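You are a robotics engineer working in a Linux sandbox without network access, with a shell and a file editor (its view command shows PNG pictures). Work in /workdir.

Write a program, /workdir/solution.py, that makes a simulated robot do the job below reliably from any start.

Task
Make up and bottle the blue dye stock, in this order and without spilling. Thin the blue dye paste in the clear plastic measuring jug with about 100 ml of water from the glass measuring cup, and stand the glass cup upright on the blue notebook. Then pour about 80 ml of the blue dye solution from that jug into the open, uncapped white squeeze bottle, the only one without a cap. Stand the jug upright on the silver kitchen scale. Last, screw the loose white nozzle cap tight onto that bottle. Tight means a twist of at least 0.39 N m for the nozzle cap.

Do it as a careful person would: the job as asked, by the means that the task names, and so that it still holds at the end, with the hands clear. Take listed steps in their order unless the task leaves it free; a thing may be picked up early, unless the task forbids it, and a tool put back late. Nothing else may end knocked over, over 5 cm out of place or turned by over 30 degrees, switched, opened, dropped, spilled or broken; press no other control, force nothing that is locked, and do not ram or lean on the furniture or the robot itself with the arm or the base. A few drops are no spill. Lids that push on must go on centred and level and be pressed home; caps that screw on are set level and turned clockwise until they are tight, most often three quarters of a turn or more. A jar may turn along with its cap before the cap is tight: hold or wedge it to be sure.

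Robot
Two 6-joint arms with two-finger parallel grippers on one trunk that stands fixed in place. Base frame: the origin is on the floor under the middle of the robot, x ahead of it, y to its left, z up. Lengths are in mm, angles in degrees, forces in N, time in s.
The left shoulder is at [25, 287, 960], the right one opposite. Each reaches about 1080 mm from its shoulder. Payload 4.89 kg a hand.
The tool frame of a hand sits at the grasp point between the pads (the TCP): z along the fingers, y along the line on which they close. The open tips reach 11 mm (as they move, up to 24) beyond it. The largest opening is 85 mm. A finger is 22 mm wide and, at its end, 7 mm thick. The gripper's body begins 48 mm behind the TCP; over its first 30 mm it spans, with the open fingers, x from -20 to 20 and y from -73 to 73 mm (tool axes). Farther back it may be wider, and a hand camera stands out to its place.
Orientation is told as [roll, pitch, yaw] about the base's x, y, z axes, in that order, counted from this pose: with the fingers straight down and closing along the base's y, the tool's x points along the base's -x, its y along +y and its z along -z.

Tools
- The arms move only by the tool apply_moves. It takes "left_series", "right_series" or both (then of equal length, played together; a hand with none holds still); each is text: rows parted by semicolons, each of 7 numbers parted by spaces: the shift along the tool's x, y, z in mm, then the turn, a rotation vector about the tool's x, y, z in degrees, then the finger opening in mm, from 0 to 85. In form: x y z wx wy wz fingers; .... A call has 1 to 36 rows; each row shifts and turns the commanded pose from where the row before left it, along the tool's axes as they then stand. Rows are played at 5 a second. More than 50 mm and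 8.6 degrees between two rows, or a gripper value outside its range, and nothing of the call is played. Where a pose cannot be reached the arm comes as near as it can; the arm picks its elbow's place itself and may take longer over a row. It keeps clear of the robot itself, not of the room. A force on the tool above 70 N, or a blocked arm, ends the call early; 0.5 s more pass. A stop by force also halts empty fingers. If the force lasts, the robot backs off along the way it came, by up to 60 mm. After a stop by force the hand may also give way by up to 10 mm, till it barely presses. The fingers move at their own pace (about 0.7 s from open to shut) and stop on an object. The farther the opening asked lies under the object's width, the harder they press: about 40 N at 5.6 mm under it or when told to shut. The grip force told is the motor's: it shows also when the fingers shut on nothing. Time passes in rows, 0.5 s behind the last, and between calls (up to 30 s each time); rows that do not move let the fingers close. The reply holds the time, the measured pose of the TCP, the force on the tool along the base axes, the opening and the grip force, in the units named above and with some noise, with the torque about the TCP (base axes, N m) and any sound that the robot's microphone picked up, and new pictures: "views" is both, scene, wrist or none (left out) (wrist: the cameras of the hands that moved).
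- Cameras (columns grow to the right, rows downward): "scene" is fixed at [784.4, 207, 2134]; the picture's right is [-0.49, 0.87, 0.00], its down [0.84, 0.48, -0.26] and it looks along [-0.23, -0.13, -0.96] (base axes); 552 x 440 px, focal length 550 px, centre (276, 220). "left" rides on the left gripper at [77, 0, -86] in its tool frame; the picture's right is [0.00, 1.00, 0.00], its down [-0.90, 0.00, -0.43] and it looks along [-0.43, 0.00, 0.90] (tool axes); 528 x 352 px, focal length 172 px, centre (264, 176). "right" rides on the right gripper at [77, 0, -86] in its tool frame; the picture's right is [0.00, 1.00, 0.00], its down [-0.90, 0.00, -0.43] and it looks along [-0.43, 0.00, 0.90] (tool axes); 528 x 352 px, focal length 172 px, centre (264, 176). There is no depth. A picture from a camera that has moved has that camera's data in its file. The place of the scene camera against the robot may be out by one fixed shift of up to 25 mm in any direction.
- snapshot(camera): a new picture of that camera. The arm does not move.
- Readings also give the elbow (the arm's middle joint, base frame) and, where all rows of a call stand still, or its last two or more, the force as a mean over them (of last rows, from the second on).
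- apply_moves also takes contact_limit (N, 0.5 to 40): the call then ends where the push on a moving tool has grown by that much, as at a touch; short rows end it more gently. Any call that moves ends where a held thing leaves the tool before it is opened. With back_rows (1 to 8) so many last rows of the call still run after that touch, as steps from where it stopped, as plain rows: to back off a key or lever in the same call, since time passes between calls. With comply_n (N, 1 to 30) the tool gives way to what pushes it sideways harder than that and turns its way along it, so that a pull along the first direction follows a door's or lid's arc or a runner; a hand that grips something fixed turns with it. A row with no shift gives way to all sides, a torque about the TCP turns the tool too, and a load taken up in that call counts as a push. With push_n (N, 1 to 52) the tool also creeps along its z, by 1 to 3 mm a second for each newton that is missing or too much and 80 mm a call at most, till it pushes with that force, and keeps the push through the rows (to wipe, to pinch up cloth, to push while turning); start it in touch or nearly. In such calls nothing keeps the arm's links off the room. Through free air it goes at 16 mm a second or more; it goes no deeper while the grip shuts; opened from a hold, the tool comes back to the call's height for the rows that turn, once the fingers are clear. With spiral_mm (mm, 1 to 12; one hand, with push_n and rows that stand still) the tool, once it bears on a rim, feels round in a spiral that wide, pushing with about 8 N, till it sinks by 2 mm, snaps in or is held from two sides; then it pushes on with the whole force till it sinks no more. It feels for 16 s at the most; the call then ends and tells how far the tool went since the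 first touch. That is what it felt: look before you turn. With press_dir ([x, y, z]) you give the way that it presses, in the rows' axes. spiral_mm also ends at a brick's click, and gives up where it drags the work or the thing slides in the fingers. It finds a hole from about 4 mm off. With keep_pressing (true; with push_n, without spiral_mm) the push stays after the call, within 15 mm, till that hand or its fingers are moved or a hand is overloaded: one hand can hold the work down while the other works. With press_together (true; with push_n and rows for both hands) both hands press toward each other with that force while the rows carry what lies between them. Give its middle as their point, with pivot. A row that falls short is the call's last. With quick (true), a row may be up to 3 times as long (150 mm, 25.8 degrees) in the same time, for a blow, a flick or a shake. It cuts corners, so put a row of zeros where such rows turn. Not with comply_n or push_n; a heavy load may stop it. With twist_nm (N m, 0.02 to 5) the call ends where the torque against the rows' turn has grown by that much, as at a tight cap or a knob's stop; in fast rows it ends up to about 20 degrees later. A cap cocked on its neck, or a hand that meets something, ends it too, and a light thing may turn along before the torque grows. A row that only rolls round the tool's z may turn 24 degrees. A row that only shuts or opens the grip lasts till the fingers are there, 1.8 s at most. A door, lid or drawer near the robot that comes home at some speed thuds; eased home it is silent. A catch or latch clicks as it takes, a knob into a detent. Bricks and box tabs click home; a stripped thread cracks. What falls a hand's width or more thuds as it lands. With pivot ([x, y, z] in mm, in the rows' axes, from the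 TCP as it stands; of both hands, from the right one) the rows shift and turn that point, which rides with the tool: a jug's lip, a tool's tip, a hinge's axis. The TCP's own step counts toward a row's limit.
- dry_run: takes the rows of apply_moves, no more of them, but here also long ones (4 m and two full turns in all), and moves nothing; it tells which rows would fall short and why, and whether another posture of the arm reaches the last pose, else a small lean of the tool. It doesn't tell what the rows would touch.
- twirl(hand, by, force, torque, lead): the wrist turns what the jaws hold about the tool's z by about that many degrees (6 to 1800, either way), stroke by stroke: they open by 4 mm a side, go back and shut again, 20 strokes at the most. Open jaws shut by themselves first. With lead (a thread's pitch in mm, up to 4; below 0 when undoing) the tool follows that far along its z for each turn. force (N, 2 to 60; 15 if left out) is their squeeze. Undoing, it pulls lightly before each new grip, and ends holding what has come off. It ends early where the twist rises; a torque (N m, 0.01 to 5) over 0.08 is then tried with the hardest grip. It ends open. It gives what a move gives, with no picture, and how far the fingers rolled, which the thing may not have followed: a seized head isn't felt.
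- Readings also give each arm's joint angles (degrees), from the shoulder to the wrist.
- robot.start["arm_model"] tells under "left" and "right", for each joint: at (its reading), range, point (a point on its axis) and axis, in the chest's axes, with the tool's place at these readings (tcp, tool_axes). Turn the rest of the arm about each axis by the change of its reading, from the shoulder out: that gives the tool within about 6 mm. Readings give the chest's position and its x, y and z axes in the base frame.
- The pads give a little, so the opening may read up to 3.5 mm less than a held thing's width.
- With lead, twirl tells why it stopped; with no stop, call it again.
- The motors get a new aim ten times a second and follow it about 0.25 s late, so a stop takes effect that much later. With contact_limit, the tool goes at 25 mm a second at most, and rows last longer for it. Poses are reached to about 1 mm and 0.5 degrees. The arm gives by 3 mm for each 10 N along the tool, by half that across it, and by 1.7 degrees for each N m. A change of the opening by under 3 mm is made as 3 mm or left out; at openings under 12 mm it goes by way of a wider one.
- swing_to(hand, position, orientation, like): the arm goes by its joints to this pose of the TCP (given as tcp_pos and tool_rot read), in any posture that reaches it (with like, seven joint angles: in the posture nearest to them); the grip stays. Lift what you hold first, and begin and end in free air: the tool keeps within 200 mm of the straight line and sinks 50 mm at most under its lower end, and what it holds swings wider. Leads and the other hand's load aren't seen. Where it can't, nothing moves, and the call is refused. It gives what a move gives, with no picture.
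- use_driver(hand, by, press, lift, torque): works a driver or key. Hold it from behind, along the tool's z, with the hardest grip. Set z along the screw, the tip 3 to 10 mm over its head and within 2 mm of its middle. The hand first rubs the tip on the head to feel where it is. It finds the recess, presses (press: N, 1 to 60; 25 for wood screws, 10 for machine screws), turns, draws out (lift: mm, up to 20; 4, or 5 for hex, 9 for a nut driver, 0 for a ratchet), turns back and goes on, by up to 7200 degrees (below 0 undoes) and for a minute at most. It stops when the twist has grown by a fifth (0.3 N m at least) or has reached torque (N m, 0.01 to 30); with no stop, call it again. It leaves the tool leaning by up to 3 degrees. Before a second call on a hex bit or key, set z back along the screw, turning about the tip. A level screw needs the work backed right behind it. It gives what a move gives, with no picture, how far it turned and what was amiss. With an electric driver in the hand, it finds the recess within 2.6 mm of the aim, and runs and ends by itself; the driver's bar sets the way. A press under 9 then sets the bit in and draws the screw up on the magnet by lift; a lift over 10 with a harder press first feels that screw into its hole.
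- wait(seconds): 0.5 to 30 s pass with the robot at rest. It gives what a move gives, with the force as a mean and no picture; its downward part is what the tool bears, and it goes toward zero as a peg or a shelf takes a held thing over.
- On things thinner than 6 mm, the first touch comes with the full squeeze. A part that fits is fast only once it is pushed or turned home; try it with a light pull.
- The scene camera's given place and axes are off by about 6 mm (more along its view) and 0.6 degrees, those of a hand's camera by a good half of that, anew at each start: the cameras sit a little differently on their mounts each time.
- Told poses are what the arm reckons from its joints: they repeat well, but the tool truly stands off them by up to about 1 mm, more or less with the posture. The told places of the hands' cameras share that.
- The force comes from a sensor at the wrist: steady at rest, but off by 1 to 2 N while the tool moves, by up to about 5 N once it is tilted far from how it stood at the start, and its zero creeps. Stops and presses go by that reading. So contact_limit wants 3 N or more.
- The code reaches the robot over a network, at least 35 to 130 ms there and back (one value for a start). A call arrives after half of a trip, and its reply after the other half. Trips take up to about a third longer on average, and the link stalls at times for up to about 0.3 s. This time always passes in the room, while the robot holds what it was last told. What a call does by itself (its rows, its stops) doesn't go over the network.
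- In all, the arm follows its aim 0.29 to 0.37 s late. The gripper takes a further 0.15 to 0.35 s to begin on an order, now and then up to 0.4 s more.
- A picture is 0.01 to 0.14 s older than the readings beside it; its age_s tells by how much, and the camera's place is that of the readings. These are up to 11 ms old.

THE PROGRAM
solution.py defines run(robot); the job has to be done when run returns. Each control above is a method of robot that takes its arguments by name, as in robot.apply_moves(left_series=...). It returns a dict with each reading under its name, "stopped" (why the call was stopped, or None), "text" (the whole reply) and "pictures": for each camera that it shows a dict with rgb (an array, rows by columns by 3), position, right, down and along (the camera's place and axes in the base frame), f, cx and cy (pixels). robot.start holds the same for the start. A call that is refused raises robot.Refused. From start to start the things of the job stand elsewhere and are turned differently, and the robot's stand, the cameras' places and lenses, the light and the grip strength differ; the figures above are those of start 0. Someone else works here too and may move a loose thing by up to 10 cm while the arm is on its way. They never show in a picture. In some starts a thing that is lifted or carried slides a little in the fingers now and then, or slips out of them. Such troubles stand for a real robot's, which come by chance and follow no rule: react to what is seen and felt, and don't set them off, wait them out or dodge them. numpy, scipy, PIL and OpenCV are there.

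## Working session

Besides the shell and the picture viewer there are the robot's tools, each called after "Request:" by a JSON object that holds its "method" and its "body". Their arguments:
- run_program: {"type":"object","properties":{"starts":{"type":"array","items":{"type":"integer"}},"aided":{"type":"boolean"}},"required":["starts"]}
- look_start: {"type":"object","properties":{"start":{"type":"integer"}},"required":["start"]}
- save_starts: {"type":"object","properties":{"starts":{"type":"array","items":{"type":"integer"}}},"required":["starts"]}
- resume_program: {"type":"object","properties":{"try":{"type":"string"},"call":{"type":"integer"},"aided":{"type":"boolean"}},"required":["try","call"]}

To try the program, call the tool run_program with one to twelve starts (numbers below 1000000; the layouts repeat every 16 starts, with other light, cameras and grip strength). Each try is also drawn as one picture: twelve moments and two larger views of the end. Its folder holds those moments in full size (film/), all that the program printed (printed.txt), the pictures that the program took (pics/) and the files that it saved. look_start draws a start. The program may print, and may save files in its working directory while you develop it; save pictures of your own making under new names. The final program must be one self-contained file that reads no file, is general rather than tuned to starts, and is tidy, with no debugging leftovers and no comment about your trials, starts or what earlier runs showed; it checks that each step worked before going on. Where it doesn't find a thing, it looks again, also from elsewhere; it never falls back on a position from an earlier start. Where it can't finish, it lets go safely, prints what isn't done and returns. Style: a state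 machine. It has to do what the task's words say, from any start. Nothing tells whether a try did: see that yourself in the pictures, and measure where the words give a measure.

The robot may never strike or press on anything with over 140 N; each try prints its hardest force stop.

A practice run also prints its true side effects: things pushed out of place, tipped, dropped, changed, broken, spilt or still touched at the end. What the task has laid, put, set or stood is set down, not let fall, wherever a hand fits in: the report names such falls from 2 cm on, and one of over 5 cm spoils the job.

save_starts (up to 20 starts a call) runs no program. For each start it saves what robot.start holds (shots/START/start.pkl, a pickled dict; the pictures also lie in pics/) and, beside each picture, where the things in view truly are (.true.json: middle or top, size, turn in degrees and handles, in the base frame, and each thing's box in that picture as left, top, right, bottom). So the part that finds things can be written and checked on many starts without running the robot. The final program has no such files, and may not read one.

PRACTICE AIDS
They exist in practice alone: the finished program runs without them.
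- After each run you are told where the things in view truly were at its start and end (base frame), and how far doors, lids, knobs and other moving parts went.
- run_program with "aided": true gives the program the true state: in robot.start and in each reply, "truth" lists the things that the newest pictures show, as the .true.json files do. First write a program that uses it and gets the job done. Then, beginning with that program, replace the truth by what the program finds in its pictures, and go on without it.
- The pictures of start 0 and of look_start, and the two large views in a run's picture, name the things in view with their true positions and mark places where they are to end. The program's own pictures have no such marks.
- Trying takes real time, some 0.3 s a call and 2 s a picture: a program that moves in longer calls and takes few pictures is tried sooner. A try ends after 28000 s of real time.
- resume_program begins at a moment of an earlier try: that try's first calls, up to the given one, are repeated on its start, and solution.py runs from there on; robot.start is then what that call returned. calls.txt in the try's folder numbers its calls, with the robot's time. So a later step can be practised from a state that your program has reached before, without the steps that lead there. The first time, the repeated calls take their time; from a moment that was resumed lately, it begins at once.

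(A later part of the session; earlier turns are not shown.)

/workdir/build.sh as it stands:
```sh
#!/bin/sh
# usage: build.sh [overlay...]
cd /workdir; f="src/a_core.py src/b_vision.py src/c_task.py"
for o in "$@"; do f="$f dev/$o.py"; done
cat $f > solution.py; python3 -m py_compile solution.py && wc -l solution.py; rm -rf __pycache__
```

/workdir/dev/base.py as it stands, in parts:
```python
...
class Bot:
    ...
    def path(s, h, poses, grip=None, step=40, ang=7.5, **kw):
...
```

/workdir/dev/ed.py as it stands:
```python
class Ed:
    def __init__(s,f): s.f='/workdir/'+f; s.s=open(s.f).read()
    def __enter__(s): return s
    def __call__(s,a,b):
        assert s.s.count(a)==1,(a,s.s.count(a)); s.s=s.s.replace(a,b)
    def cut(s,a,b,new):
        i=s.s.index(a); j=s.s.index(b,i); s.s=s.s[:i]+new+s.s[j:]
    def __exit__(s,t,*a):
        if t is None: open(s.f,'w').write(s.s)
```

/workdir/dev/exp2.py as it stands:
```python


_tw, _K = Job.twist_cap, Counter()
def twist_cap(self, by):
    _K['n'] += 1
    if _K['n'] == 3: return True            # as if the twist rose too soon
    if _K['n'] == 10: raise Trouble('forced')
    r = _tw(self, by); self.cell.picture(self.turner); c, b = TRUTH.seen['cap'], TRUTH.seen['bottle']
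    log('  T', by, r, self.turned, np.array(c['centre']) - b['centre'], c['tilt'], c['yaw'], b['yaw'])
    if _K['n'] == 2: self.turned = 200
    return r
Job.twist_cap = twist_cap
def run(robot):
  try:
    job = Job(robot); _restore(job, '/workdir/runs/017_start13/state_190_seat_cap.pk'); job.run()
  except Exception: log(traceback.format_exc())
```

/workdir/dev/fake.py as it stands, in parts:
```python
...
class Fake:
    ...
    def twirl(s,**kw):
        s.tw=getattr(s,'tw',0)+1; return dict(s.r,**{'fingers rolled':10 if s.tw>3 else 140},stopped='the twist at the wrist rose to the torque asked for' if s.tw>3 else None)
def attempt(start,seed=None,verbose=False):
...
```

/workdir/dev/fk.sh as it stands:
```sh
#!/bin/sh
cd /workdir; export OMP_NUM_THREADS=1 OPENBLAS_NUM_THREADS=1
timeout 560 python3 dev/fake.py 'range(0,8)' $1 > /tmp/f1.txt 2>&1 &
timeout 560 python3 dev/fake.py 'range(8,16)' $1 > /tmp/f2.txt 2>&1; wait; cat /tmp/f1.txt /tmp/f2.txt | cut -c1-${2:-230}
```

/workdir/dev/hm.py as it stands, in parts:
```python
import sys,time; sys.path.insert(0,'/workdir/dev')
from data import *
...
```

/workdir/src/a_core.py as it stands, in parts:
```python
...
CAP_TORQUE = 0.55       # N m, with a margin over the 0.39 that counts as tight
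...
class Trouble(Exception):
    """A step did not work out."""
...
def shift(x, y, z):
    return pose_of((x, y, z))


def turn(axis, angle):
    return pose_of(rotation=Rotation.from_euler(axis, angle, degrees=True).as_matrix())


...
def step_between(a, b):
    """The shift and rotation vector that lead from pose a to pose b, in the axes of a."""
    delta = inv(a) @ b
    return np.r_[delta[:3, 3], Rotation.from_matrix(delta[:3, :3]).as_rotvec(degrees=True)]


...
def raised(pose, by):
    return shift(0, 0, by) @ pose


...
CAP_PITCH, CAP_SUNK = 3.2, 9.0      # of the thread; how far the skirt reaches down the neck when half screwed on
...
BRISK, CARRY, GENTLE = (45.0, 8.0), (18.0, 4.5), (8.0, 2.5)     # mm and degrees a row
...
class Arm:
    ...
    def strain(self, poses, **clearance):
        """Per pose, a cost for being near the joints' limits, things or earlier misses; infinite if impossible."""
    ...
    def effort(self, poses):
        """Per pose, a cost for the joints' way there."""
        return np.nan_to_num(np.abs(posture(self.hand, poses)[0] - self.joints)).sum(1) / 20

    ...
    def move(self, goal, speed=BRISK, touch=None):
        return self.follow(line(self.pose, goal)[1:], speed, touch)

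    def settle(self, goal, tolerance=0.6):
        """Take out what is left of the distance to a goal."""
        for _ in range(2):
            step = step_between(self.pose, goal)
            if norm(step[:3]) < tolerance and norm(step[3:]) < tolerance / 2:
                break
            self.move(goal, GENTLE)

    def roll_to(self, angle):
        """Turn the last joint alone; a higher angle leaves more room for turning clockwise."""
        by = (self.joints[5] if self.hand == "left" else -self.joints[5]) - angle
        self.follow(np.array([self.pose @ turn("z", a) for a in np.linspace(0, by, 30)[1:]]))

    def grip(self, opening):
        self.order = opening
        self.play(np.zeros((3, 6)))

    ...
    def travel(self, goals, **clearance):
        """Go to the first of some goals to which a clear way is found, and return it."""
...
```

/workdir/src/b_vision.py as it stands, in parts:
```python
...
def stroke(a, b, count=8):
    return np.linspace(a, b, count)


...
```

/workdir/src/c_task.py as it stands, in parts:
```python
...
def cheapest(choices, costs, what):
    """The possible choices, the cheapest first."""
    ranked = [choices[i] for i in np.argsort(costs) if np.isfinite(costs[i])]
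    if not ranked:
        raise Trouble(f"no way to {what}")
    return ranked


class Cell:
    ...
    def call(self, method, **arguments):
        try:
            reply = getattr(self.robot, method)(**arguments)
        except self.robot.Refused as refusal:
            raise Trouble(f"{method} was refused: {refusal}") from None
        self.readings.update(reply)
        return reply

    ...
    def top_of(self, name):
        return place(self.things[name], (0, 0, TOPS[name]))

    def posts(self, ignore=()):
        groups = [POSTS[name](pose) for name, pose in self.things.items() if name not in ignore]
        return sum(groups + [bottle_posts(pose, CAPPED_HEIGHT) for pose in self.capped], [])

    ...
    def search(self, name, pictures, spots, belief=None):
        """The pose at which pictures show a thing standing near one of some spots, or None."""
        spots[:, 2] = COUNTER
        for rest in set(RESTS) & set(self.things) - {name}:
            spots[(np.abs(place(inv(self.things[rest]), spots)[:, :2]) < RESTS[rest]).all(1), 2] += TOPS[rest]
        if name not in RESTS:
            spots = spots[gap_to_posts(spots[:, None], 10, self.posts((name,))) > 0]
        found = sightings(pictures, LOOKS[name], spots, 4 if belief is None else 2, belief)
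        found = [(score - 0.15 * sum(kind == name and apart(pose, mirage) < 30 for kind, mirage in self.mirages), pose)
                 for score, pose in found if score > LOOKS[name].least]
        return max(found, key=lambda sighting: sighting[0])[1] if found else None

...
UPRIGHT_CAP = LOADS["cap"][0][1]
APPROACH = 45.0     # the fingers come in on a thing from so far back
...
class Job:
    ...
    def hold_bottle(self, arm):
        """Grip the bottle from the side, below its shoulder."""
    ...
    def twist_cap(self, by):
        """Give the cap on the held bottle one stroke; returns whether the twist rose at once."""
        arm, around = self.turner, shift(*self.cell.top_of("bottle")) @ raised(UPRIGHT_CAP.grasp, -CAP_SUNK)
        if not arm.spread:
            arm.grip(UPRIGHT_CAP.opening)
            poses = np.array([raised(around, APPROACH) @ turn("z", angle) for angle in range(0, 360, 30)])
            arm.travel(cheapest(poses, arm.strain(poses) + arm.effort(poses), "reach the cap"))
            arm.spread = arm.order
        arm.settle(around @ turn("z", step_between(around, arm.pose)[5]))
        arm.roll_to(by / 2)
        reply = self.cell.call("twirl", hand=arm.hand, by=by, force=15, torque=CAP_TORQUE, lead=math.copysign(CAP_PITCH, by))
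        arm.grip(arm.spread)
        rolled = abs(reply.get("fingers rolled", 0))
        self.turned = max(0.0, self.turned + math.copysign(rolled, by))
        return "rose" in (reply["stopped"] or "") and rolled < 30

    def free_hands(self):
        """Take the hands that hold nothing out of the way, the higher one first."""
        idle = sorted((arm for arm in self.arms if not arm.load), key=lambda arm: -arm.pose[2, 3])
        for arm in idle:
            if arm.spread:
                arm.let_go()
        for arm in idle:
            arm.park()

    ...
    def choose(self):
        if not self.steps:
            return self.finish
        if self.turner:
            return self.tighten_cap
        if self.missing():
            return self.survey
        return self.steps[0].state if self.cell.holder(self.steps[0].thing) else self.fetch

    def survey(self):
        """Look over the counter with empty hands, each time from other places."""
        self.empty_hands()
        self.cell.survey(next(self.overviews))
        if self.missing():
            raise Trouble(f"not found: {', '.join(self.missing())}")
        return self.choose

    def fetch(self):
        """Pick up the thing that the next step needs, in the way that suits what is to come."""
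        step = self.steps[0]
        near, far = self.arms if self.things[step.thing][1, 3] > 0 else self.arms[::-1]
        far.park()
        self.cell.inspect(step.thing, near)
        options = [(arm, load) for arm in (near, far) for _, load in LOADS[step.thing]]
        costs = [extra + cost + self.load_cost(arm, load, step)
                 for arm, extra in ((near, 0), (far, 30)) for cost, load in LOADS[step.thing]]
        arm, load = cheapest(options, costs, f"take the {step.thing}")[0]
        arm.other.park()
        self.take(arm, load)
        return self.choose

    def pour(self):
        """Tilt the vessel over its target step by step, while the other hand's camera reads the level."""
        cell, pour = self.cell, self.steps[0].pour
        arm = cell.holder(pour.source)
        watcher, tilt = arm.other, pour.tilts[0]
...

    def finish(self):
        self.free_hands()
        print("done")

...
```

```bash
cd /workdir && cat > /tmp/e.py <<'E'
import sys; sys.path.insert(0,'/workdir/dev')
from ed import Ed
with Ed('src/c_task.py') as e:
    e('self.posts((name,))) > 0]','self.posts((name, "cap"))) > 0]')
    e.cut('    def twist_cap(self, by):','    def free_hands(self):','''    def twist_cap(self, by):
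        """Give the cap on the held bottle one stroke; returns why it ended early, if it did."""
        arm, around = self.turner, shift(*self.cell.top_of("bottle")) @ raised(UPRIGHT_CAP.grasp, -CAP_SUNK)
        arm.grip(UPRIGHT_CAP.opening)
        if not arm.spread:
            poses = np.array([raised(around, APPROACH) @ turn("z", angle) for angle in range(0, 360, 30)])
            arm.travel(cheapest(poses, arm.strain(poses) + arm.effort(poses), "reach the cap"))
            arm.spread = arm.order
        arm.settle(around @ turn("z", step_between(around, arm.pose)[5]))
        arm.roll_to(by / 2)
        reply = self.cell.call("twirl", hand=arm.hand, by=by, force=15, torque=CAP_TORQUE,
                               lead=math.copysign(CAP_PITCH, by))
        self.turned += reply.get("fingers rolled", 0)
        return reply["stopped"] or ""

''')
    e.cut('''        arm.grip(arm.spread)
        return self.tighten_cap''','    def finish(self):','''        return self.tighten_cap

    def tighten_cap(self):
        """Turn the cap clockwise until the twist rises early in a stroke.  A cocked cap binds too soon."""
        self.hold_bottle(self.turner.other)
        for _ in range(9):
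            before = self.turned
            if "rose to the torque" in self.twist_cap(140) and self.turned < before + 30:
                if self.turned < 270:
                    break
                self.steps.pop(0)
                return self.choose
        return self.take_cap_off

    def take_cap_off(self):
        """Undo a cap that does not run on the thread and lift it off, to set it on anew."""
        arm = self.turner
        free = any("come off" in self.twist_cap(-140) for _ in range(5))
        arm.grip(0)
        held = abs(arm.opening - UPRIGHT_CAP.width) < 2.5
        if held and not free:
            raise Trouble("the cap is stuck before it is tight")
        self.turner = None
        del self.things["cap"]
        if not held:
            raise Trouble("the cap is not on the bottle")
        arm.load = UPRIGHT_CAP
        arm.move(raised(arm.pose, 40), GENTLE)
        raise Trouble("the cap did not run on the thread")

''')
E
python3 /tmp/e.py; sed -i "s/return True  /return 'rose to the torque'/; s/_K\['n'\] == 10/_K['n'] == 8/" dev/exp2.py; ./build.sh logger exp2
```

```text
1656 solution.py
```

Request:
{"method": "resume_program", "body": {"try": "017_start13", "call": 190, "aided": true}}

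```text
start 13: the program ran to its end; ended at 709 s after 119 calls; force stops 0; side effects: none; picture: runs/021_start13/film.png
truly, at the start (base frame, mm): glass measuring cup middle [746.0, 287.0, 943.0], turned -2.0 degrees; plastic measuring jug middle [615.0, -111.0, 956.0], turned -149.0 degrees; notebook middle [703.0, 460.0, 906.0], turned -168.0 degrees; squeeze bottle middle [769.0, 96.0, 981.0], turned -114.0 degrees; kitchen scale pan top [698.0, -410.0, 918.0], turned -90.0 degrees
truly, at the end (base frame, mm): glass measuring cup middle [695.0, 444.0, 956.0], turned 60.0 degrees; plastic measuring jug middle [693.0, -425.0, 974.0], turned 75.0 degrees; notebook middle [703.0, 460.0, 906.0], turned -168.0 degrees; squeeze bottle middle [769.0, 95.0, 981.0], turned -114.0 degrees; kitchen scale pan top [698.0, -410.0, 918.0], turned -90.0 degrees; kitchen scale tare button middle [594.0, -465.0, 919.0], slid to -0.0 (shut 0.0, open 2.0); kitchen scale middle [680.0, -410.0, 909.0], turned -90.0 degrees
truly, parts that move: eighth-teaspoon measure turns from -70 (shut) to 70 (open) degrees: -0 at the start, -0 to -0 on the way, -0 at the end; near side box flap turns from -178 (shut) to 20 (open) degrees: 0 at the start, 0 to 0 on the way, 0 at the end; kitchen scale tare button slides from 0 (shut) to 2 (open) mm: -0 at the start, -0 to -0 on the way, -0 at the end; spoon ring turns from -40 (shut) to 40 (open) degrees: -0.1 at the start, -0.1 to -0.1 on the way, -0.1 at the end
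take_cap_off: the cap did not run on the thread
tighten_cap: forced
done
```

```bash
cd /workdir && cat runs/021_start13/log.txt | grep -v '  grip' | cut -c1-160
```

```text
== ? call 191 t 380.6 cpu 1.3
== seat_cap call 192 t 385.7 cpu 3.3
  see 1 seat_cap/inspect bottle  0.60 0.46 err [-0.5 -0.8  0. ] 
  see 2 seat_cap/hold_bottle/confirm bottle  0.51 0.41 err [ 0.3 -0.7  0. ] 
  HELD call 205 cap err [-2.3 -1.3  0.4 -0.2] tilt 0.2 z 1080.6 w 38.1 F [ 0.6  0.8 -0.1] [np.float64(-0.13), np.float64(0.1), np.float64(0.0)]
  see 3 seat_cap/inspect bottle  0.69 0.29 err [-1.4  1.4  0. ] 
  gauge 4 cap 0.64 [ 0.  0.  0. -0.  0. -0.]
  gauge 5 cap 0.65 [ 0.  0.  0. -0.  0. -0.]
  gauge 6 cap 0.65 [ 0.  0.  0. -0.  0. -0.]
  call 212 seat_cap/move/follow/play stopped in row 13 (left hand): the force on the tool changed by as much as was asked; the commanded pose now l [] [] [ 768.
  gauge 7 cap 0.66 [ 0.  0.  0. -0.  0. -0.]
  call 214 seat_cap/play stopped in row 3 (left hand): it sank and bears again, or is held from two sides; the commanded pose is now th [] [] [ 770.2   96.7 107
== tighten_cap call 215 t 444.7 cpu 8.1
  twirl 140.0 2 [ 769.9   96.3 1073.8] [769.6  94.4 970.4]
  T 140  140.0 [ 0.  0. 91.] 0 -170.0 -115.0
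  twirl 140.0 2 [ 770.1   96.8 1074.9] [769.6  94.  970.4]
  T 140  280.0 [ 0.  0. 89.] 0 50.0 -115.0
== take_cap_off call 225 t 476.0 cpu 8.3
  twirl -140.0 2 [ 769.6   95.1 1077.7] [769.7  94.1 970.6]
  T -140  60.0 [ 0.  1. 91.] 0 -170.0 -115.0
  call 235 take_cap_off/<genexpr>/twist_cap/twist_cap it has come off its thread and is still held [] [] [ 770.1   96.4 1082.8] [769.8  94.1 970.5]
  twirl -140.0 2 [ 770.1   96.4 1082.8] [769.8  94.1 970.5]
  MOVED call 236 take_cap_off/<genexpr>/twist_cap cap [ 770.   95. 1072.    0.] -> [ 770.   95. 1078.    0.] -29.0
  T -140 it has come off its thread and is still held -80.0 [ 0.  1. 97.] 0 -29.0 -115.0
PRINT take_cap_off: the cap did not run on the thread
== recover call 239 t 515.5 cpu 8.5
== seat_cap call 242 t 529.1 cpu 8.6
  see 12 seat_cap/inspect bottle  0.74 0.48 err [-1.   0.1  0. ] 
  see 13 seat_cap/hold_bottle/confirm bottle  0.51 0.48 err [1.8 0.8 0. ] 
  see 14 seat_cap/inspect bottle  0.70 0.32 err [-1.1  1.5  0. ] 
  HELD call 256 cap err [-0.7  1.4  2.1 -0.3] tilt 0.3 z 1107.9 w 38.1 F [ 0.2  0.6 -0.1] [np.float64(-0.09), np.float64(0.06), np.float64(-0.01)]
  gauge 15 cap 0.72 [-0.1 -0.   2.4 -0.2  0.7 -0.1]
  HELD call 258 cap err [-1.1  1.2 -1.  -0.5] tilt 0.5 z 1082.1 w 38.1 F [-0.3  1.   0.7] [np.float64(-0.14), np.float64(-0.04), np.float64(-0.01)]
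  gauge 16 cap 0.70 [ 0.  0.  0.  0. -0.  0.]
  gauge 17 cap 0.70 [ 0.  0.  0.  0. -0.  0.]
  call 263 seat_cap/move/follow/play stopped in row 11 (left hand): the force on the tool changed by as much as was asked; the commanded pose now l [] [] [ 768.
  gauge 18 cap 0.71 [ 0.  0.  0.  0. -0.  0.]
  call 265 seat_cap/play stopped in row 3 (left hand): it sank and bears again, or is held from two sides; the commanded pose is now th [] [] [ 769.8   96.2 107
== tighten_cap call 266 t 582.6 cpu 12.8
  twirl 140.0 2 [ 769.4   96.4 1074. ] [768.6  93.9 969.4]
  T 140  140.0 [ 0.  1. 91.] 0 -105.0 -115.0
  twirl 140.0 2 [ 769.9   95.8 1074.2] [768.6  93.9 969.4]
  T 140  280.0 [ 0.  1. 89.] 0 115.0 -115.0
PRINT tighten_cap: forced
== recover call 278 t 617.4 cpu 13.0
== tighten_cap call 285 t 638.1 cpu 13.2
  see 21 tighten_cap/hold_bottle/confirm bottle  0.50 0.30 err [1.3 2.8 0. ] 
  twirl 140.0 2 [ 769.6   97.1 1074.3] [769.7  95.3 970.1]
  MOVED call 297 tighten_cap/twist_cap cap [ 770.   95. 1072.    0.] -> [ 769.   95. 1068.    0.] -24.0
  T 140  420.0 [ 0.  0. 87.] 0 -24.0 -114.0
  call 301 tighten_cap/twist_cap/twist_cap the twist at the wrist rose to the torque asked for [] [] [ 769.7   95.7 1076.3] [769.7  95.3 970.1]
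  twirl 17.0 2 [ 769.7   95.7 1076.3] [769.7  95.3 970.1]
  T 140 the twist at the wrist rose to the torque asked for 437.0 [ 0.  0. 87.] 0 -54.0 -114.0
== finish call 303 t 692.9 cpu 13.6
PRINT done
```

```bash
cd /workdir && grep -h -E "twirl|twist" runs/008_start{26,31,39,47}/log.txt runs/010_start{58,23}/log.txt | cut -c1-170; sed -i "s/'fingers rolled':10 if s.tw>3/'fingers rolled':10 if s.tw>3/" dev/fake.py; sh dev/fk.sh
```

```text
  twirl 320.0 7 [ 719.    84.7 1078.5] [720.8  85.2 985.5]
  call 132 tighten_cap the twist at the wrist rose to the torque asked for [] [ 718.6   85.  1078.8] [720.8  85.1 985.7]
  twirl 123.0 4 [ 718.6   85.  1078.8] [720.8  85.1 985.7]
  twirl 196.0 5 [ 757.9   15.  1077.9] [759.6  15.9 986.3]
  twirl 590.0 4 [ 720.6   26.8 1090.1] [720.5  25.1 985.6]
  twirl 440.0 4 [ 759.6   17.4 1089.2] [759.9  16.4 985.7]
  twirl 140.0 2 [ 720.    84.9 1074. ] [720.1  85.7 969.5]
  twirl 140.0 2 [ 720.1   85.3 1074.1] [720.1  85.7 969.5]
  twirl 140.0 2 [ 720.    86.  1074.2] [720.1  85.8 969.5]
  call 200 tighten_cap the twist at the wrist rose to the torque asked for [] [ 720.5   85.6 1076.1] [720.   85.8 969.5]
  twirl 17.0 2 [ 720.5   85.6 1076.1] [720.   85.8 969.5]
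  twirl 140.0 2 [ 720.7   24.9 1074.2] [721.   24.9 984.7]
  twirl 140.0 2 [ 720.5   25.1 1074.8] [721.1  25.  984.7]
  twirl 140.0 2 [ 720.    24.5 1074.8] [721.   25.  984.8]
  call 210 tighten_cap the twist at the wrist rose to the torque asked for [] [ 721.4   25.4 1076.8] [721.   25.1 984.8]
  twirl 18.0 2 [ 721.4   25.4 1076.8] [721.   25.1 984.8]
0 None None None rows 1230 calls 118 cpu 13.4 [ l cup 12][ r jug 0][ l cap 65]done
1 None None None rows 1089 calls 109 cpu 10.6 [ l cup 8][ r jug 0][ l cap 3]done
2 None None None rows 1120 calls 109 cpu 11.6 [ l cup 8][ r jug 3][ l cap 17]done
3 None None None rows 1191 calls 112 cpu 12.2 [ l cup 12][ r jug 1][ l cap 81]done
4 None None None rows 1133 calls 112 cpu 12.3 [ l cup 8][ r jug 1][ l cap 8]done
5 None None None rows 1137 calls 112 cpu 10.7 [ l cup 8][ r jug 1][ l cap 42]done
6 None None None rows 1192 calls 116 cpu 13.7 [ l cup 2][ r jug 3][ l cap 33]done
7 None None None rows 1185 calls 115 cpu 15.8 [ l cup 8][ r jug 0][ l cap 33]done
8 None None None rows 1204 calls 112 cpu 13.0 [ l cup 6][ r jug 0][ l cap 65]done
9 None None None rows 1117 calls 112 cpu 12.3 [ l cup 8][ r jug 1][ l cap 9]done
10 None None None rows 1105 calls 111 cpu 11.9 [ l cup 8][ r jug 0][ l cap 23]done
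11 None None None rows 1150 calls 112 cpu 12.9 [ l cup 8][ r jug 1][ l cap 28]done
12 None None None rows 1178 calls 110 cpu 11.8 [ l cup 4][ r jug 1][ l cap 114]done
13 None None None rows 1133 calls 111 cpu 10.5 [ l cup 8][ r jug 1][ l cap 2]done
14 None None None rows 1127 calls 110 cpu 8.2 [ l cup 8][ r jug 0][ l cap 112]done
15 None None None rows 1119 calls 111 cpu 12.3 [ l cup 8][ r jug 0][ l cap 30]done
```

```bash
cd /workdir && ./build.sh logger
```

```text
1640 solution.py
```

Request:
{"method": "run_program", "body": {"starts": [65,66,68,69,71,72,73,74,75,76,78,79], "aided": true}}

```text
start 65: the program ran to its end; ended at 489 s after 227 calls; force stops 0; side effects: none; picture: runs/022_start65/film.png
truly, at the start (base frame, mm): glass measuring cup middle [695.0, 223.0, 943.0], turned 52.0 degrees; plastic measuring jug middle [565.0, -111.0, 956.0], turned -149.0 degrees; notebook middle [624.0, 473.0, 906.0], turned 87.0 degrees; squeeze bottle middle [707.0, 78.0, 981.0], turned -23.0 degrees; kitchen scale pan top [648.0, -410.0, 918.0], turned -90.0 degrees; blue-handled spoon middle [562.0, 105.0, 906.0], turned 73.0 degrees; ringed tablespoon measure middle [598.0, -56.0, 905.0], turned 166.0 degrees
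truly, at the end (base frame, mm): glass measuring cup middle [619.0, 468.0, 956.0], turned 44.0 degrees; plastic measuring jug middle [659.0, -419.0, 974.0], turned 135.0 degrees; notebook middle [624.0, 473.0, 906.0], turned 87.0 degrees; squeeze bottle middle [707.0, 79.0, 981.0], turned -23.0 degrees; kitchen scale pan top [648.0, -410.0, 918.0], turned -90.0 degrees; kitchen scale tare button middle [544.0, -465.0, 919.0], slid to -0.0 (shut 0.0, open 2.0); kitchen scale middle [630.0, -410.0, 909.0], turned -90.0 degrees
truly, parts that move: upper box flap turns from -30 (shut) to 168 (open) degrees: 0 at the start, 0 to 0 on the way, 0 at the end; near side box flap turns from -178 (shut) to 20 (open) degrees: 0 at the start, 0 to 0 on the way, 0 at the end; kitchen scale tare button slides from 0 (shut) to 2 (open) mm: -0 at the start, -0 to -0 on the way, -0 at the end; spoon ring turns from -40 (shut) to 40 (open) degrees: -0 at the start, -0.1 to -0 on the way, -0.1 at the end; eighth-teaspoon measure turns from -70 (shut) to 70 (open) degrees: -0 at the start, -0 to -0 on the way, -0 at the end; far side box flap turns from -20 (shut) to 185 (open) degrees: -0 at the start, -0 to -0 on the way, -0 at the end; propping box flap turns from -200 (shut) to 0 (open) degrees: 0 at the start, 0 to 0 on the way, 0 at the end; dial turns from 0 (shut) to 355 (open) degrees: 0 at the start, 0 to 0 on the way, 0 at the end
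done

start 66: the program ran to its end; ended at 549 s after 255 calls; force stops 0; side effects: none; picture: runs/022_start66/film.png
truly, at the start (base frame, mm): glass measuring cup middle [661.0, 261.0, 943.0], turned 89.0 degrees; plastic measuring jug middle [565.0, -111.0, 956.0], turned -149.0 degrees; notebook middle [630.0, 430.0, 906.0], turned -90.0 degrees; squeeze bottle middle [740.0, 165.0, 981.0], turned -88.0 degrees; kitchen scale pan top [648.0, -410.0, 918.0], turned -90.0 degrees
truly, at the end (base frame, mm): glass measuring cup middle [637.0, 420.0, 956.0], turned 63.0 degrees; plastic measuring jug middle [653.0, -424.0, 974.0], turned 105.0 degrees; notebook middle [630.0, 430.0, 906.0], turned -90.0 degrees; squeeze bottle middle [741.0, 162.0, 981.0], turned -96.0 degrees; kitchen scale pan top [648.0, -410.0, 918.0], turned -90.0 degrees; kitchen scale tare button middle [544.0, -465.0, 919.0], slid to -0.0 (shut 0.0, open 2.0); kitchen scale middle [630.0, -410.0, 909.0], turned -90.0 degrees
truly, parts that move: upper box flap turns from -30 (shut) to 168 (open) degrees: 0 at the start, 0 to 0 on the way, 0 at the end; far side box flap turns from -20 (shut) to 185 (open) degrees: -0 at the start, -0 to -0 on the way, -0 at the end; near side box flap turns from -178 (shut) to 20 (open) degrees: 0 at the start, 0 to 0 on the way, 0 at the end; kitchen scale tare button slides from 0 (shut) to 2 (open) mm: -0 at the start, -0 to -0 on the way, -0 at the end; eighth-teaspoon measure turns from -70 (shut) to 70 (open) degrees: -0 at the start, -0 to -0 on the way, -0 at the end; spoon ring turns from -40 (shut) to 40 (open) degrees: -0 at the start, -0.1 to -0 on the way, -0.1 at the end; propping box flap turns from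 -200 (shut) to 0 (open) degrees: 0 at the start, 0 to 0 on the way, 0 at the end; dial turns from 0 (shut) to 355 (open) degrees: 0 at the start, 0 to 0 on the way, 0 at the end
95 ml went into the bottle instead of 80 ml
done

start 68: the program ran to its end; ended at 488 s after 224 calls; force stops 0; side effects: none; picture: runs/022_start68/film.png
truly, at the start (base frame, mm): glass measuring cup middle [698.0, 277.0, 943.0], turned 104.0 degrees; plastic measuring jug middle [615.0, -111.0, 956.0], turned -149.0 degrees; notebook middle [680.0, 430.0, 906.0], turned -90.0 degrees; squeeze bottle middle [749.0, 115.0, 981.0], turned -25.0 degrees; kitchen scale pan top [698.0, -410.0, 918.0], turned -90.0 degrees; blue-handled spoon middle [612.0, 105.0, 906.0], turned 73.0 degrees
truly, at the end (base frame, mm): glass measuring cup middle [685.0, 414.0, 956.0], turned 108.0 degrees; plastic measuring jug middle [708.0, -424.0, 974.0], turned 119.0 degrees; notebook middle [680.0, 430.0, 906.0], turned -90.0 degrees; squeeze bottle middle [750.0, 114.0, 981.0], turned -26.0 degrees; kitchen scale pan top [698.0, -410.0, 918.0], turned -90.0 degrees; kitchen scale tare button middle [594.0, -465.0, 919.0], slid to -0.0 (shut 0.0, open 2.0); kitchen scale middle [680.0, -410.0, 909.0], turned -90.0 degrees
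truly, parts that move: upper box flap turns from -30 (shut) to 168 (open) degrees: 0 at the start, 0 to 0 on the way, 0 at the end; kitchen scale tare button slides from 0 (shut) to 2 (open) mm: -0 at the start, -0 to -0 on the way, -0 at the end; eighth-teaspoon measure turns from -70 (shut) to 70 (open) degrees: -0 at the start, -0 to -0 on the way, -0 at the end; spoon ring turns from -40 (shut) to 40 (open) degrees: -0 at the start, -0.1 to -0 on the way, -0.1 at the end; near side box flap turns from -178 (shut) to 20 (open) degrees: 0 at the start, 0 to 0 on the way, 0 at the end; dial turns from 0 (shut) to 355 (open) degrees: 0 at the start, 0 to 0 on the way, 0 at the end
done

start 69: the program ran to its end; ended at 504 s after 235 calls; force stops 0; side effects: none; picture: runs/022_start69/film.png
truly, at the start (base frame, mm): glass measuring cup middle [646.0, 287.0, 943.0], turned 27.0 degrees; plastic measuring jug middle [565.0, -111.0, 956.0], turned -149.0 degrees; notebook middle [643.0, 477.0, 906.0], turned -88.0 degrees; squeeze bottle middle [727.0, 131.0, 981.0], turned 72.0 degrees; kitchen scale pan top [648.0, -410.0, 918.0], turned -90.0 degrees; ringed tablespoon measure middle [598.0, -56.0, 905.0], turned 166.0 degrees; blue-handled spoon middle [562.0, 105.0, 906.0], turned 73.0 degrees
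truly, at the end (base frame, mm): glass measuring cup middle [628.0, 465.0, 956.0], turned 45.0 degrees; plastic measuring jug middle [659.0, -422.0, 974.0], turned 121.0 degrees; notebook middle [643.0, 477.0, 906.0], turned -88.0 degrees; squeeze bottle middle [726.0, 130.0, 981.0], turned 66.0 degrees; kitchen scale pan top [648.0, -410.0, 918.0], turned -90.0 degrees; kitchen scale tare button middle [544.0, -465.0, 919.0], slid to -0.0 (shut 0.0, open 2.0); kitchen scale middle [630.0, -410.0, 909.0], turned -90.0 degrees
truly, parts that move: far side box flap turns from -20 (shut) to 185 (open) degrees: -0 at the start, -0 to -0 on the way, -0 at the end; upper box flap turns from -30 (shut) to 168 (open) degrees: 0 at the start, 0 to 0 on the way, 0 at the end; near side box flap turns from -178 (shut) to 20 (open) degrees: 0 at the start, 0 to 0 on the way, 0 at the end; kitchen scale tare button slides from 0 (shut) to 2 (open) mm: -0 at the start, -0 to -0 on the way, -0 at the end; spoon ring turns from -40 (shut) to 40 (open) degrees: -0 at the start, -0.1 to -0 on the way, -0.1 at the end; eighth-teaspoon measure turns from -70 (shut) to 70 (open) degrees: -0 at the start, -0 to -0 on the way, -0 at the end; propping box flap turns from -200 (shut) to 0 (open) degrees: 0 at the start, 0 to 0 on the way, 0 at the end; dial turns from 0 (shut) to 355 (open) degrees: 0 at the start, 0 to 0 on the way, 0 at the end
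done

start 71: the program ran to its end; ended at 528 s after 232 calls; force stops 0; side effects: none; picture: runs/022_start71/film.png
truly, at the start (base frame, mm): glass measuring cup middle [741.0, 159.0, 943.0], turned -112.0 degrees; plastic measuring jug middle [615.0, -161.0, 956.0], turned -149.0 degrees; notebook middle [680.0, 380.0, 906.0], turned -90.0 degrees; squeeze bottle middle [721.0, 25.0, 981.0], turned 7.0 degrees; kitchen scale pan top [698.0, -460.0, 918.0], turned -90.0 degrees; blue-handled spoon middle [612.0, 55.0, 906.0], turned 73.0 degrees
truly, at the end (base frame, mm): glass measuring cup middle [665.0, 372.0, 956.0], turned 44.0 degrees; plastic measuring jug middle [714.0, -464.0, 974.0], turned 165.0 degrees; notebook middle [680.0, 380.0, 906.0], turned -90.0 degrees; squeeze bottle middle [721.0, 25.0, 981.0], turned 9.0 degrees; kitchen scale pan top [698.0, -460.0, 918.0], turned -90.0 degrees; kitchen scale tare button middle [594.0, -515.0, 919.0], slid to -0.0 (shut 0.0, open 2.0); kitchen scale middle [680.0, -460.0, 909.0], turned -90.0 degrees
truly, parts that move: upper box flap turns from -30 (shut) to 168 (open) degrees: 0 at the start, 0 to 0 on the way, 0 at the end; far side box flap turns from -20 (shut) to 185 (open) degrees: -0 at the start, -0 to -0 on the way, -0 at the end; near side box flap turns from -178 (shut) to 20 (open) degrees: 0 at the start, 0 to 0 on the way, 0 at the end; kitchen scale tare button slides from 0 (shut) to 2 (open) mm: -0 at the start, -0 to -0 on the way, -0 at the end; eighth-teaspoon measure turns from -70 (shut) to 70 (open) degrees: -0 at the start, -0 to -0 on the way, -0 at the end; spoon ring turns from -40 (shut) to 40 (open) degrees: -0 at the start, -0.1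 to -0 on the way, -0.1 at the end; propping box flap turns from -200 (shut) to 0 (open) degrees: 0 at the start, 0 to 0 on the way, 0 at the end; dial turns from 0 (shut) to 355 (open) degrees: 0 at the start, 0 to 0 on the way, 0 at the end
done

start 72: the program ran to its end; ended at 521 s after 230 calls; force stops 0; side effects: none; picture: runs/022_start72/film.png
truly, at the start (base frame, mm): glass measuring cup middle [746.0, 281.0, 943.0], turned 158.0 degrees; plastic measuring jug middle [615.0, -111.0, 956.0], turned -149.0 degrees; notebook middle [633.0, 467.0, 906.0], turned -175.0 degrees; squeeze bottle middle [755.0, 26.0, 981.0], turned -165.0 degrees; kitchen scale pan top [698.0, -410.0, 918.0], turned -90.0 degrees; blue-handled spoon middle [612.0, 105.0, 906.0], turned 73.0 degrees
truly, at the end (base frame, mm): glass measuring cup middle [630.0, 455.0, 956.0], turned 85.0 degrees; plastic measuring jug middle [709.0, -423.0, 974.0], turned 134.0 degrees; notebook middle [633.0, 467.0, 906.0], turned -175.0 degrees; squeeze bottle middle [755.0, 25.0, 981.0], turned -165.0 degrees; kitchen scale pan top [698.0, -410.0, 918.0], turned -90.0 degrees; kitchen scale tare button middle [594.0, -465.0, 919.0], slid to -0.0 (shut 0.0, open 2.0); kitchen scale middle [680.0, -410.0, 909.0], turned -90.0 degrees
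truly, parts that move: upper box flap turns from -30 (shut) to 168 (open) degrees: 0 at the start, 0 to 0 on the way, 0 at the end; kitchen scale tare button slides from 0 (shut) to 2 (open) mm: -0 at the start, -0 to -0 on the way, -0 at the end; eighth-teaspoon measure turns from -70 (shut) to 70 (open) degrees: -0 at the start, -0 to -0 on the way, -0 at the end; spoon ring turns from -40 (shut) to 40 (open) degrees: -0 at the start, -0.1 to -0 on the way, -0.1 at the end; near side box flap turns from -178 (shut) to 20 (open) degrees: 0 at the start, 0 to 0 on the way, 0 at the end; far side box flap turns from -20 (shut) to 185 (open) degrees: -0 at the start, -0 to -0 on the way, -0 at the end; dial turns from 0 (shut) to 355 (open) degrees: 0 at the start, 0 to 0 on the way, 0 at the end
done

start 73: the program ran to its end; ended at 476 s after 230 calls; force stops 0; side effects: none; picture: runs/022_start73/film.png
truly, at the start (base frame, mm): glass measuring cup middle [744.0, 262.0, 943.0], turned -50.0 degrees; plastic measuring jug middle [615.0, -111.0, 956.0], turned -149.0 degrees; notebook middle [621.0, 465.0, 906.0], turned 173.0 degrees; squeeze bottle middle [742.0, 96.0, 981.0], turned -158.0 degrees; kitchen scale pan top [698.0, -410.0, 918.0], turned -90.0 degrees
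truly, at the end (base frame, mm): glass measuring cup middle [618.0, 453.0, 956.0], turned 75.0 degrees; plastic measuring jug middle [705.0, -426.0, 974.0], turned 120.0 degrees; notebook middle [621.0, 465.0, 906.0], turned 173.0 degrees; squeeze bottle middle [742.0, 95.0, 981.0], turned -157.0 degrees; kitchen scale pan top [698.0, -410.0, 918.0], turned -90.0 degrees; kitchen scale tare button middle [594.0, -465.0, 919.0], slid to -0.0 (shut 0.0, open 2.0); kitchen scale middle [680.0, -410.0, 909.0], turned -90.0 degrees
truly, parts that move: upper box flap turns from -30 (shut) to 168 (open) degrees: 0 at the start, 0 to 0 on the way, 0 at the end; near side box flap turns from -178 (shut) to 20 (open) degrees: 0 at the start, 0 to 0 on the way, 0 at the end; kitchen scale tare button slides from 0 (shut) to 2 (open) mm: -0 at the start, -0 to -0 on the way, -0 at the end; eighth-teaspoon measure turns from -70 (shut) to 70 (open) degrees: -0 at the start, -0 to -0 on the way, -0 at the end; spoon ring turns from -40 (shut) to 40 (open) degrees: -0 at the start, -0.1 to -0 on the way, -0.1 at the end; far side box flap turns from -20 (shut) to 185 (open) degrees: -0 at the start, -0 to -0 on the way, -0 at the end; propping box flap turns from -200 (shut) to 0 (open) degrees: 0 at the start, 0 to 0 on the way, 0 at the end; dial turns from 0 (shut) to 355 (open) degrees: 0 at the start, 0 to 0 on the way, 0 at the end
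done

start 74: the program ran to its end; ended at 481 s after 227 calls; force stops 0; side effects: none; picture: runs/022_start74/film.png
truly, at the start (base frame, mm): glass measuring cup middle [654.0, 324.0, 943.0], turned -18.0 degrees; plastic measuring jug middle [565.0, -61.0, 956.0], turned -149.0 degrees; notebook middle [588.0, 584.0, 906.0], turned -177.0 degrees; squeeze bottle middle [720.0, 86.0, 981.0], turned -109.0 degrees; kitchen scale pan top [648.0, -360.0, 918.0], turned -90.0 degrees; ringed tablespoon measure middle [598.0, -6.0, 905.0], turned 166.0 degrees
truly, at the end (base frame, mm): glass measuring cup middle [587.0, 569.0, 956.0], turned 61.0 degrees; plastic measuring jug middle [660.0, -373.0, 974.0], turned 135.0 degrees; notebook middle [588.0, 584.0, 906.0], turned -177.0 degrees; squeeze bottle middle [720.0, 85.0, 981.0], turned -106.0 degrees; kitchen scale pan top [648.0, -360.0, 918.0], turned -90.0 degrees; kitchen scale tare button middle [544.0, -415.0, 919.0], slid to -0.0 (shut 0.0, open 2.0); kitchen scale middle [630.0, -360.0, 909.0], turned -90.0 degrees; blue-handled spoon middle [562.0, 155.0, 906.0], turned 73.0 degrees
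truly, parts that move: upper box flap turns from -30 (shut) to 168 (open) degrees: 0 at the start, 0 to 0 on the way, 0 at the end; near side box flap turns from -178 (shut) to 20 (open) degrees: 0 at the start, 0 to 0 on the way, 0 at the end; kitchen scale tare button slides from 0 (shut) to 2 (open) mm: -0 at the start, -0 to -0 on the way, -0 at the end; dial turns from 0 (shut) to 355 (open) degrees: 0 at the start, 0 to 0 on the way, 0 at the end; spoon ring turns from -40 (shut) to 40 (open) degrees: -0 at the start, -0.1 to -0 on the way, -0.1 at the end; eighth-teaspoon measure turns from -70 (shut) to 70 (open) degrees: -0 at the start, -0 to -0 on the way, -0 at the end; propping box flap turns from -200 (shut) to 0 (open) degrees: 0 at the start, 0 to 0 on the way, 0 at the end; far side box flap turns from -20 (shut) to 185 (open) degrees: -0 at the start, -0 to -0 on the way, -0 at the end
done

start 75: the program ran to its end; ended at 526 s after 246 calls; force stops 0; side effects: none; picture: runs/022_start75/film.png
truly, at the start (base frame, mm): glass measuring cup middle [735.0, 181.0, 943.0], turned -71.0 degrees; plastic measuring jug middle [615.0, -111.0, 956.0], turned -149.0 degrees; notebook middle [637.0, 492.0, 906.0], turned 179.0 degrees; squeeze bottle middle [762.0, 67.0, 981.0], turned -15.0 degrees; kitchen scale pan top [698.0, -410.0, 918.0], turned -90.0 degrees
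truly, at the end (base frame, mm): glass measuring cup middle [630.0, 473.0, 956.0], turned 66.0 degrees; plastic measuring jug middle [709.0, -422.0, 974.0], turned 134.0 degrees; notebook middle [637.0, 492.0, 906.0], turned 179.0 degrees; squeeze bottle middle [762.0, 67.0, 981.0], turned -15.0 degrees; kitchen scale pan top [698.0, -410.0, 918.0], turned -90.0 degrees; kitchen scale tare button middle [594.0, -465.0, 919.0], slid to -0.0 (shut 0.0, open 2.0); kitchen scale middle [680.0, -410.0, 909.0], turned -90.0 degrees
truly, parts that move: upper box flap turns from -30 (shut) to 168 (open) degrees: 0 at the start, 0 to 0 on the way, 0 at the end; near side box flap turns from -178 (shut) to 20 (open) degrees: 0 at the start, 0 to 0 on the way, 0 at the end; kitchen scale tare button slides from 0 (shut) to 2 (open) mm: -0 at the start, -0 to -0 on the way, -0 at the end; eighth-teaspoon measure turns from -70 (shut) to 70 (open) degrees: -0 at the start, -0 to -0 on the way, -0 at the end; spoon ring turns from -40 (shut) to 40 (open) degrees: -0 at the start, -0.1 to -0 on the way, -0.1 at the end; propping box flap turns from -200 (shut) to 0 (open) degrees: 0 at the start, 0 to 0 on the way, 0 at the end; far side box flap turns from -20 (shut) to 185 (open) degrees: -0 at the start, -0 to -0 on the way, -0 at the end; dial turns from 0 (shut) to 355 (open) degrees: 0 at the start, 0 to 0 on the way, 0 at the end
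fetch: the cup slipped out of the left hand
fetch: the jug is not where it was seen
done

start 76: the program ran to its end; ended at 500 s after 227 calls; force stops 0; side effects: none; picture: runs/022_start76/film.png
truly, at the start (base frame, mm): glass measuring cup middle [680.0, 304.0, 943.0], turned 172.0 degrees; plastic measuring jug middle [565.0, -61.0, 956.0], turned -149.0 degrees; notebook middle [630.0, 480.0, 906.0], turned -90.0 degrees; squeeze bottle middle [799.0, 54.0, 981.0], turned 24.0 degrees; kitchen scale pan top [648.0, -360.0, 918.0], turned -90.0 degrees; blue-handled spoon middle [562.0, 155.0, 906.0], turned 73.0 degrees; ringed tablespoon measure middle [598.0, -6.0, 905.0], turned 166.0 degrees
truly, at the end (base frame, mm): glass measuring cup middle [628.0, 467.0, 956.0], turned 62.0 degrees; plastic measuring jug middle [656.0, -374.0, 974.0], turned 120.0 degrees; notebook middle [630.0, 480.0, 906.0], turned -90.0 degrees; squeeze bottle middle [799.0, 54.0, 981.0], turned 24.0 degrees; kitchen scale pan top [648.0, -360.0, 918.0], turned -90.0 degrees; kitchen scale tare button middle [544.0, -415.0, 919.0], slid to -0.0 (shut 0.0, open 2.0); kitchen scale middle [630.0, -360.0, 909.0], turned -90.0 degrees; blue-handled spoon middle [562.0, 155.0, 906.0], turned 73.0 degrees
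truly, parts that move: upper box flap turns from -30 (shut) to 168 (open) degrees: 0 at the start, 0 to 0 on the way, 0 at the end; near side box flap turns from -178 (shut) to 20 (open) degrees: 0 at the start, 0 to 0 on the way, 0 at the end; kitchen scale tare button slides from 0 (shut) to 2 (open) mm: -0 at the start, -0 to -0 on the way, -0 at the end; dial turns from 0 (shut) to 355 (open) degrees: 0 at the start, 0 to 0 on the way, 0 at the end; spoon ring turns from -40 (shut) to 40 (open) degrees: -0 at the start, -0.1 to -0 on the way, -0.1 at the end; eighth-teaspoon measure turns from -70 (shut) to 70 (open) degrees: -0 at the start, -0 to -0 on the way, -0 at the end; propping box flap turns from -200 (shut) to 0 (open) degrees: 0 at the start, 0 to 0 on the way, 0 at the end; far side box flap turns from -20 (shut) to 185 (open) degrees: -0 at the start, -0 to -0 on the way, -0 at the end
done

start 78: the program ran to its end; ended at 500 s after 222 calls; force stops 0; side effects: none; picture: runs/022_start78/film.png
truly, at the start (base frame, mm): glass measuring cup middle [650.0, 283.0, 943.0], turned 22.0 degrees; plastic measuring jug middle [565.0, -111.0, 956.0], turned -149.0 degrees; notebook middle [606.0, 464.0, 906.0], turned -68.0 degrees; squeeze bottle middle [728.0, 50.0, 981.0], turned 77.0 degrees; kitchen scale pan top [648.0, -410.0, 918.0], turned -90.0 degrees; blue-handled spoon middle [562.0, 105.0, 906.0], turned 73.0 degrees
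truly, at the end (base frame, mm): glass measuring cup middle [605.0, 445.0, 956.0], turned 74.0 degrees; plastic measuring jug middle [661.0, -421.0, 974.0], turned 135.0 degrees; notebook middle [606.0, 464.0, 906.0], turned -68.0 degrees; squeeze bottle middle [728.0, 49.0, 981.0], turned 76.0 degrees; kitchen scale pan top [648.0, -410.0, 918.0], turned -90.0 degrees; kitchen scale tare button middle [544.0, -465.0, 919.0], slid to -0.0 (shut 0.0, open 2.0); kitchen scale middle [630.0, -410.0, 909.0], turned -90.0 degrees
truly, parts that move: upper box flap turns from -30 (shut) to 168 (open) degrees: 0 at the start, 0 to 0 on the way, 0 at the end; near side box flap turns from -178 (shut) to 20 (open) degrees: 0 at the start, 0 to 0 on the way, 0 at the end; kitchen scale tare button slides from 0 (shut) to 2 (open) mm: -0 at the start, -0 to -0 on the way, -0 at the end; spoon ring turns from -40 (shut) to 40 (open) degrees: -0 at the start, -0.1 to -0 on the way, -0.1 at the end; eighth-teaspoon measure turns from -70 (shut) to 70 (open) degrees: -0 at the start, -0 to -0 on the way, -0 at the end; far side box flap turns from -20 (shut) to 185 (open) degrees: -0 at the start, -0 to -0 on the way, -0 at the end; propping box flap turns from -200 (shut) to 0 (open) degrees: 0 at the start, 0 to 0 on the way, 0 at the end; dial turns from 0 (shut) to 355 (open) degrees: 0 at the start, 0 to 0 on the way, 0 at the end
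done

start 79: the program ran to its end; ended at 519 s after 237 calls; force stops 0; side effects: none; picture: runs/022_start79/film.png
truly, at the start (base frame, mm): glass measuring cup middle [726.0, 159.0, 943.0], turned 96.0 degrees; plastic measuring jug middle [615.0, -111.0, 956.0], turned -149.0 degrees; notebook middle [680.0, 430.0, 906.0], turned -90.0 degrees; squeeze bottle middle [759.0, 16.0, 981.0], turned -13.0 degrees; kitchen scale pan top [698.0, -410.0, 918.0], turned -90.0 degrees
truly, at the end (base frame, mm): glass measuring cup middle [684.0, 416.0, 956.0], turned 166.0 degrees; plastic measuring jug middle [688.0, -392.0, 974.0], turned -60.0 degrees; notebook middle [680.0, 430.0, 906.0], turned -90.0 degrees; squeeze bottle middle [755.0, 16.0, 981.0], turned -26.0 degrees; kitchen scale pan top [698.0, -410.0, 918.0], turned -90.0 degrees; kitchen scale tare button middle [594.0, -465.0, 919.0], slid to -0.0 (shut 0.0, open 2.0); kitchen scale middle [680.0, -410.0, 909.0], turned -90.0 degrees
truly, parts that move: upper box flap turns from -30 (shut) to 168 (open) degrees: 0 at the start, 0 to 0 on the way, 0 at the end; kitchen scale tare button slides from 0 (shut) to 2 (open) mm: -0 at the start, -0 to -0 on the way, -0 at the end; eighth-teaspoon measure turns from -70 (shut) to 70 (open) degrees: -0 at the start, -0 to -0 on the way, -0 at the end; spoon ring turns from -40 (shut) to 40 (open) degrees: -0 at the start, -0.1 to -0 on the way, -0.1 at the end; near side box flap turns from -178 (shut) to 20 (open) degrees: 0 at the start, 0 to 0 on the way, 0 at the end; propping box flap turns from -200 (shut) to 0 (open) degrees: 0 at the start, 0 to 0 on the way, 0 at the end; far side box flap turns from -20 (shut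) to 185 (open) degrees: -0 at the start, -0 to -0 on the way, -0 at the end
fetch: the cup slipped out of the left hand
done
```

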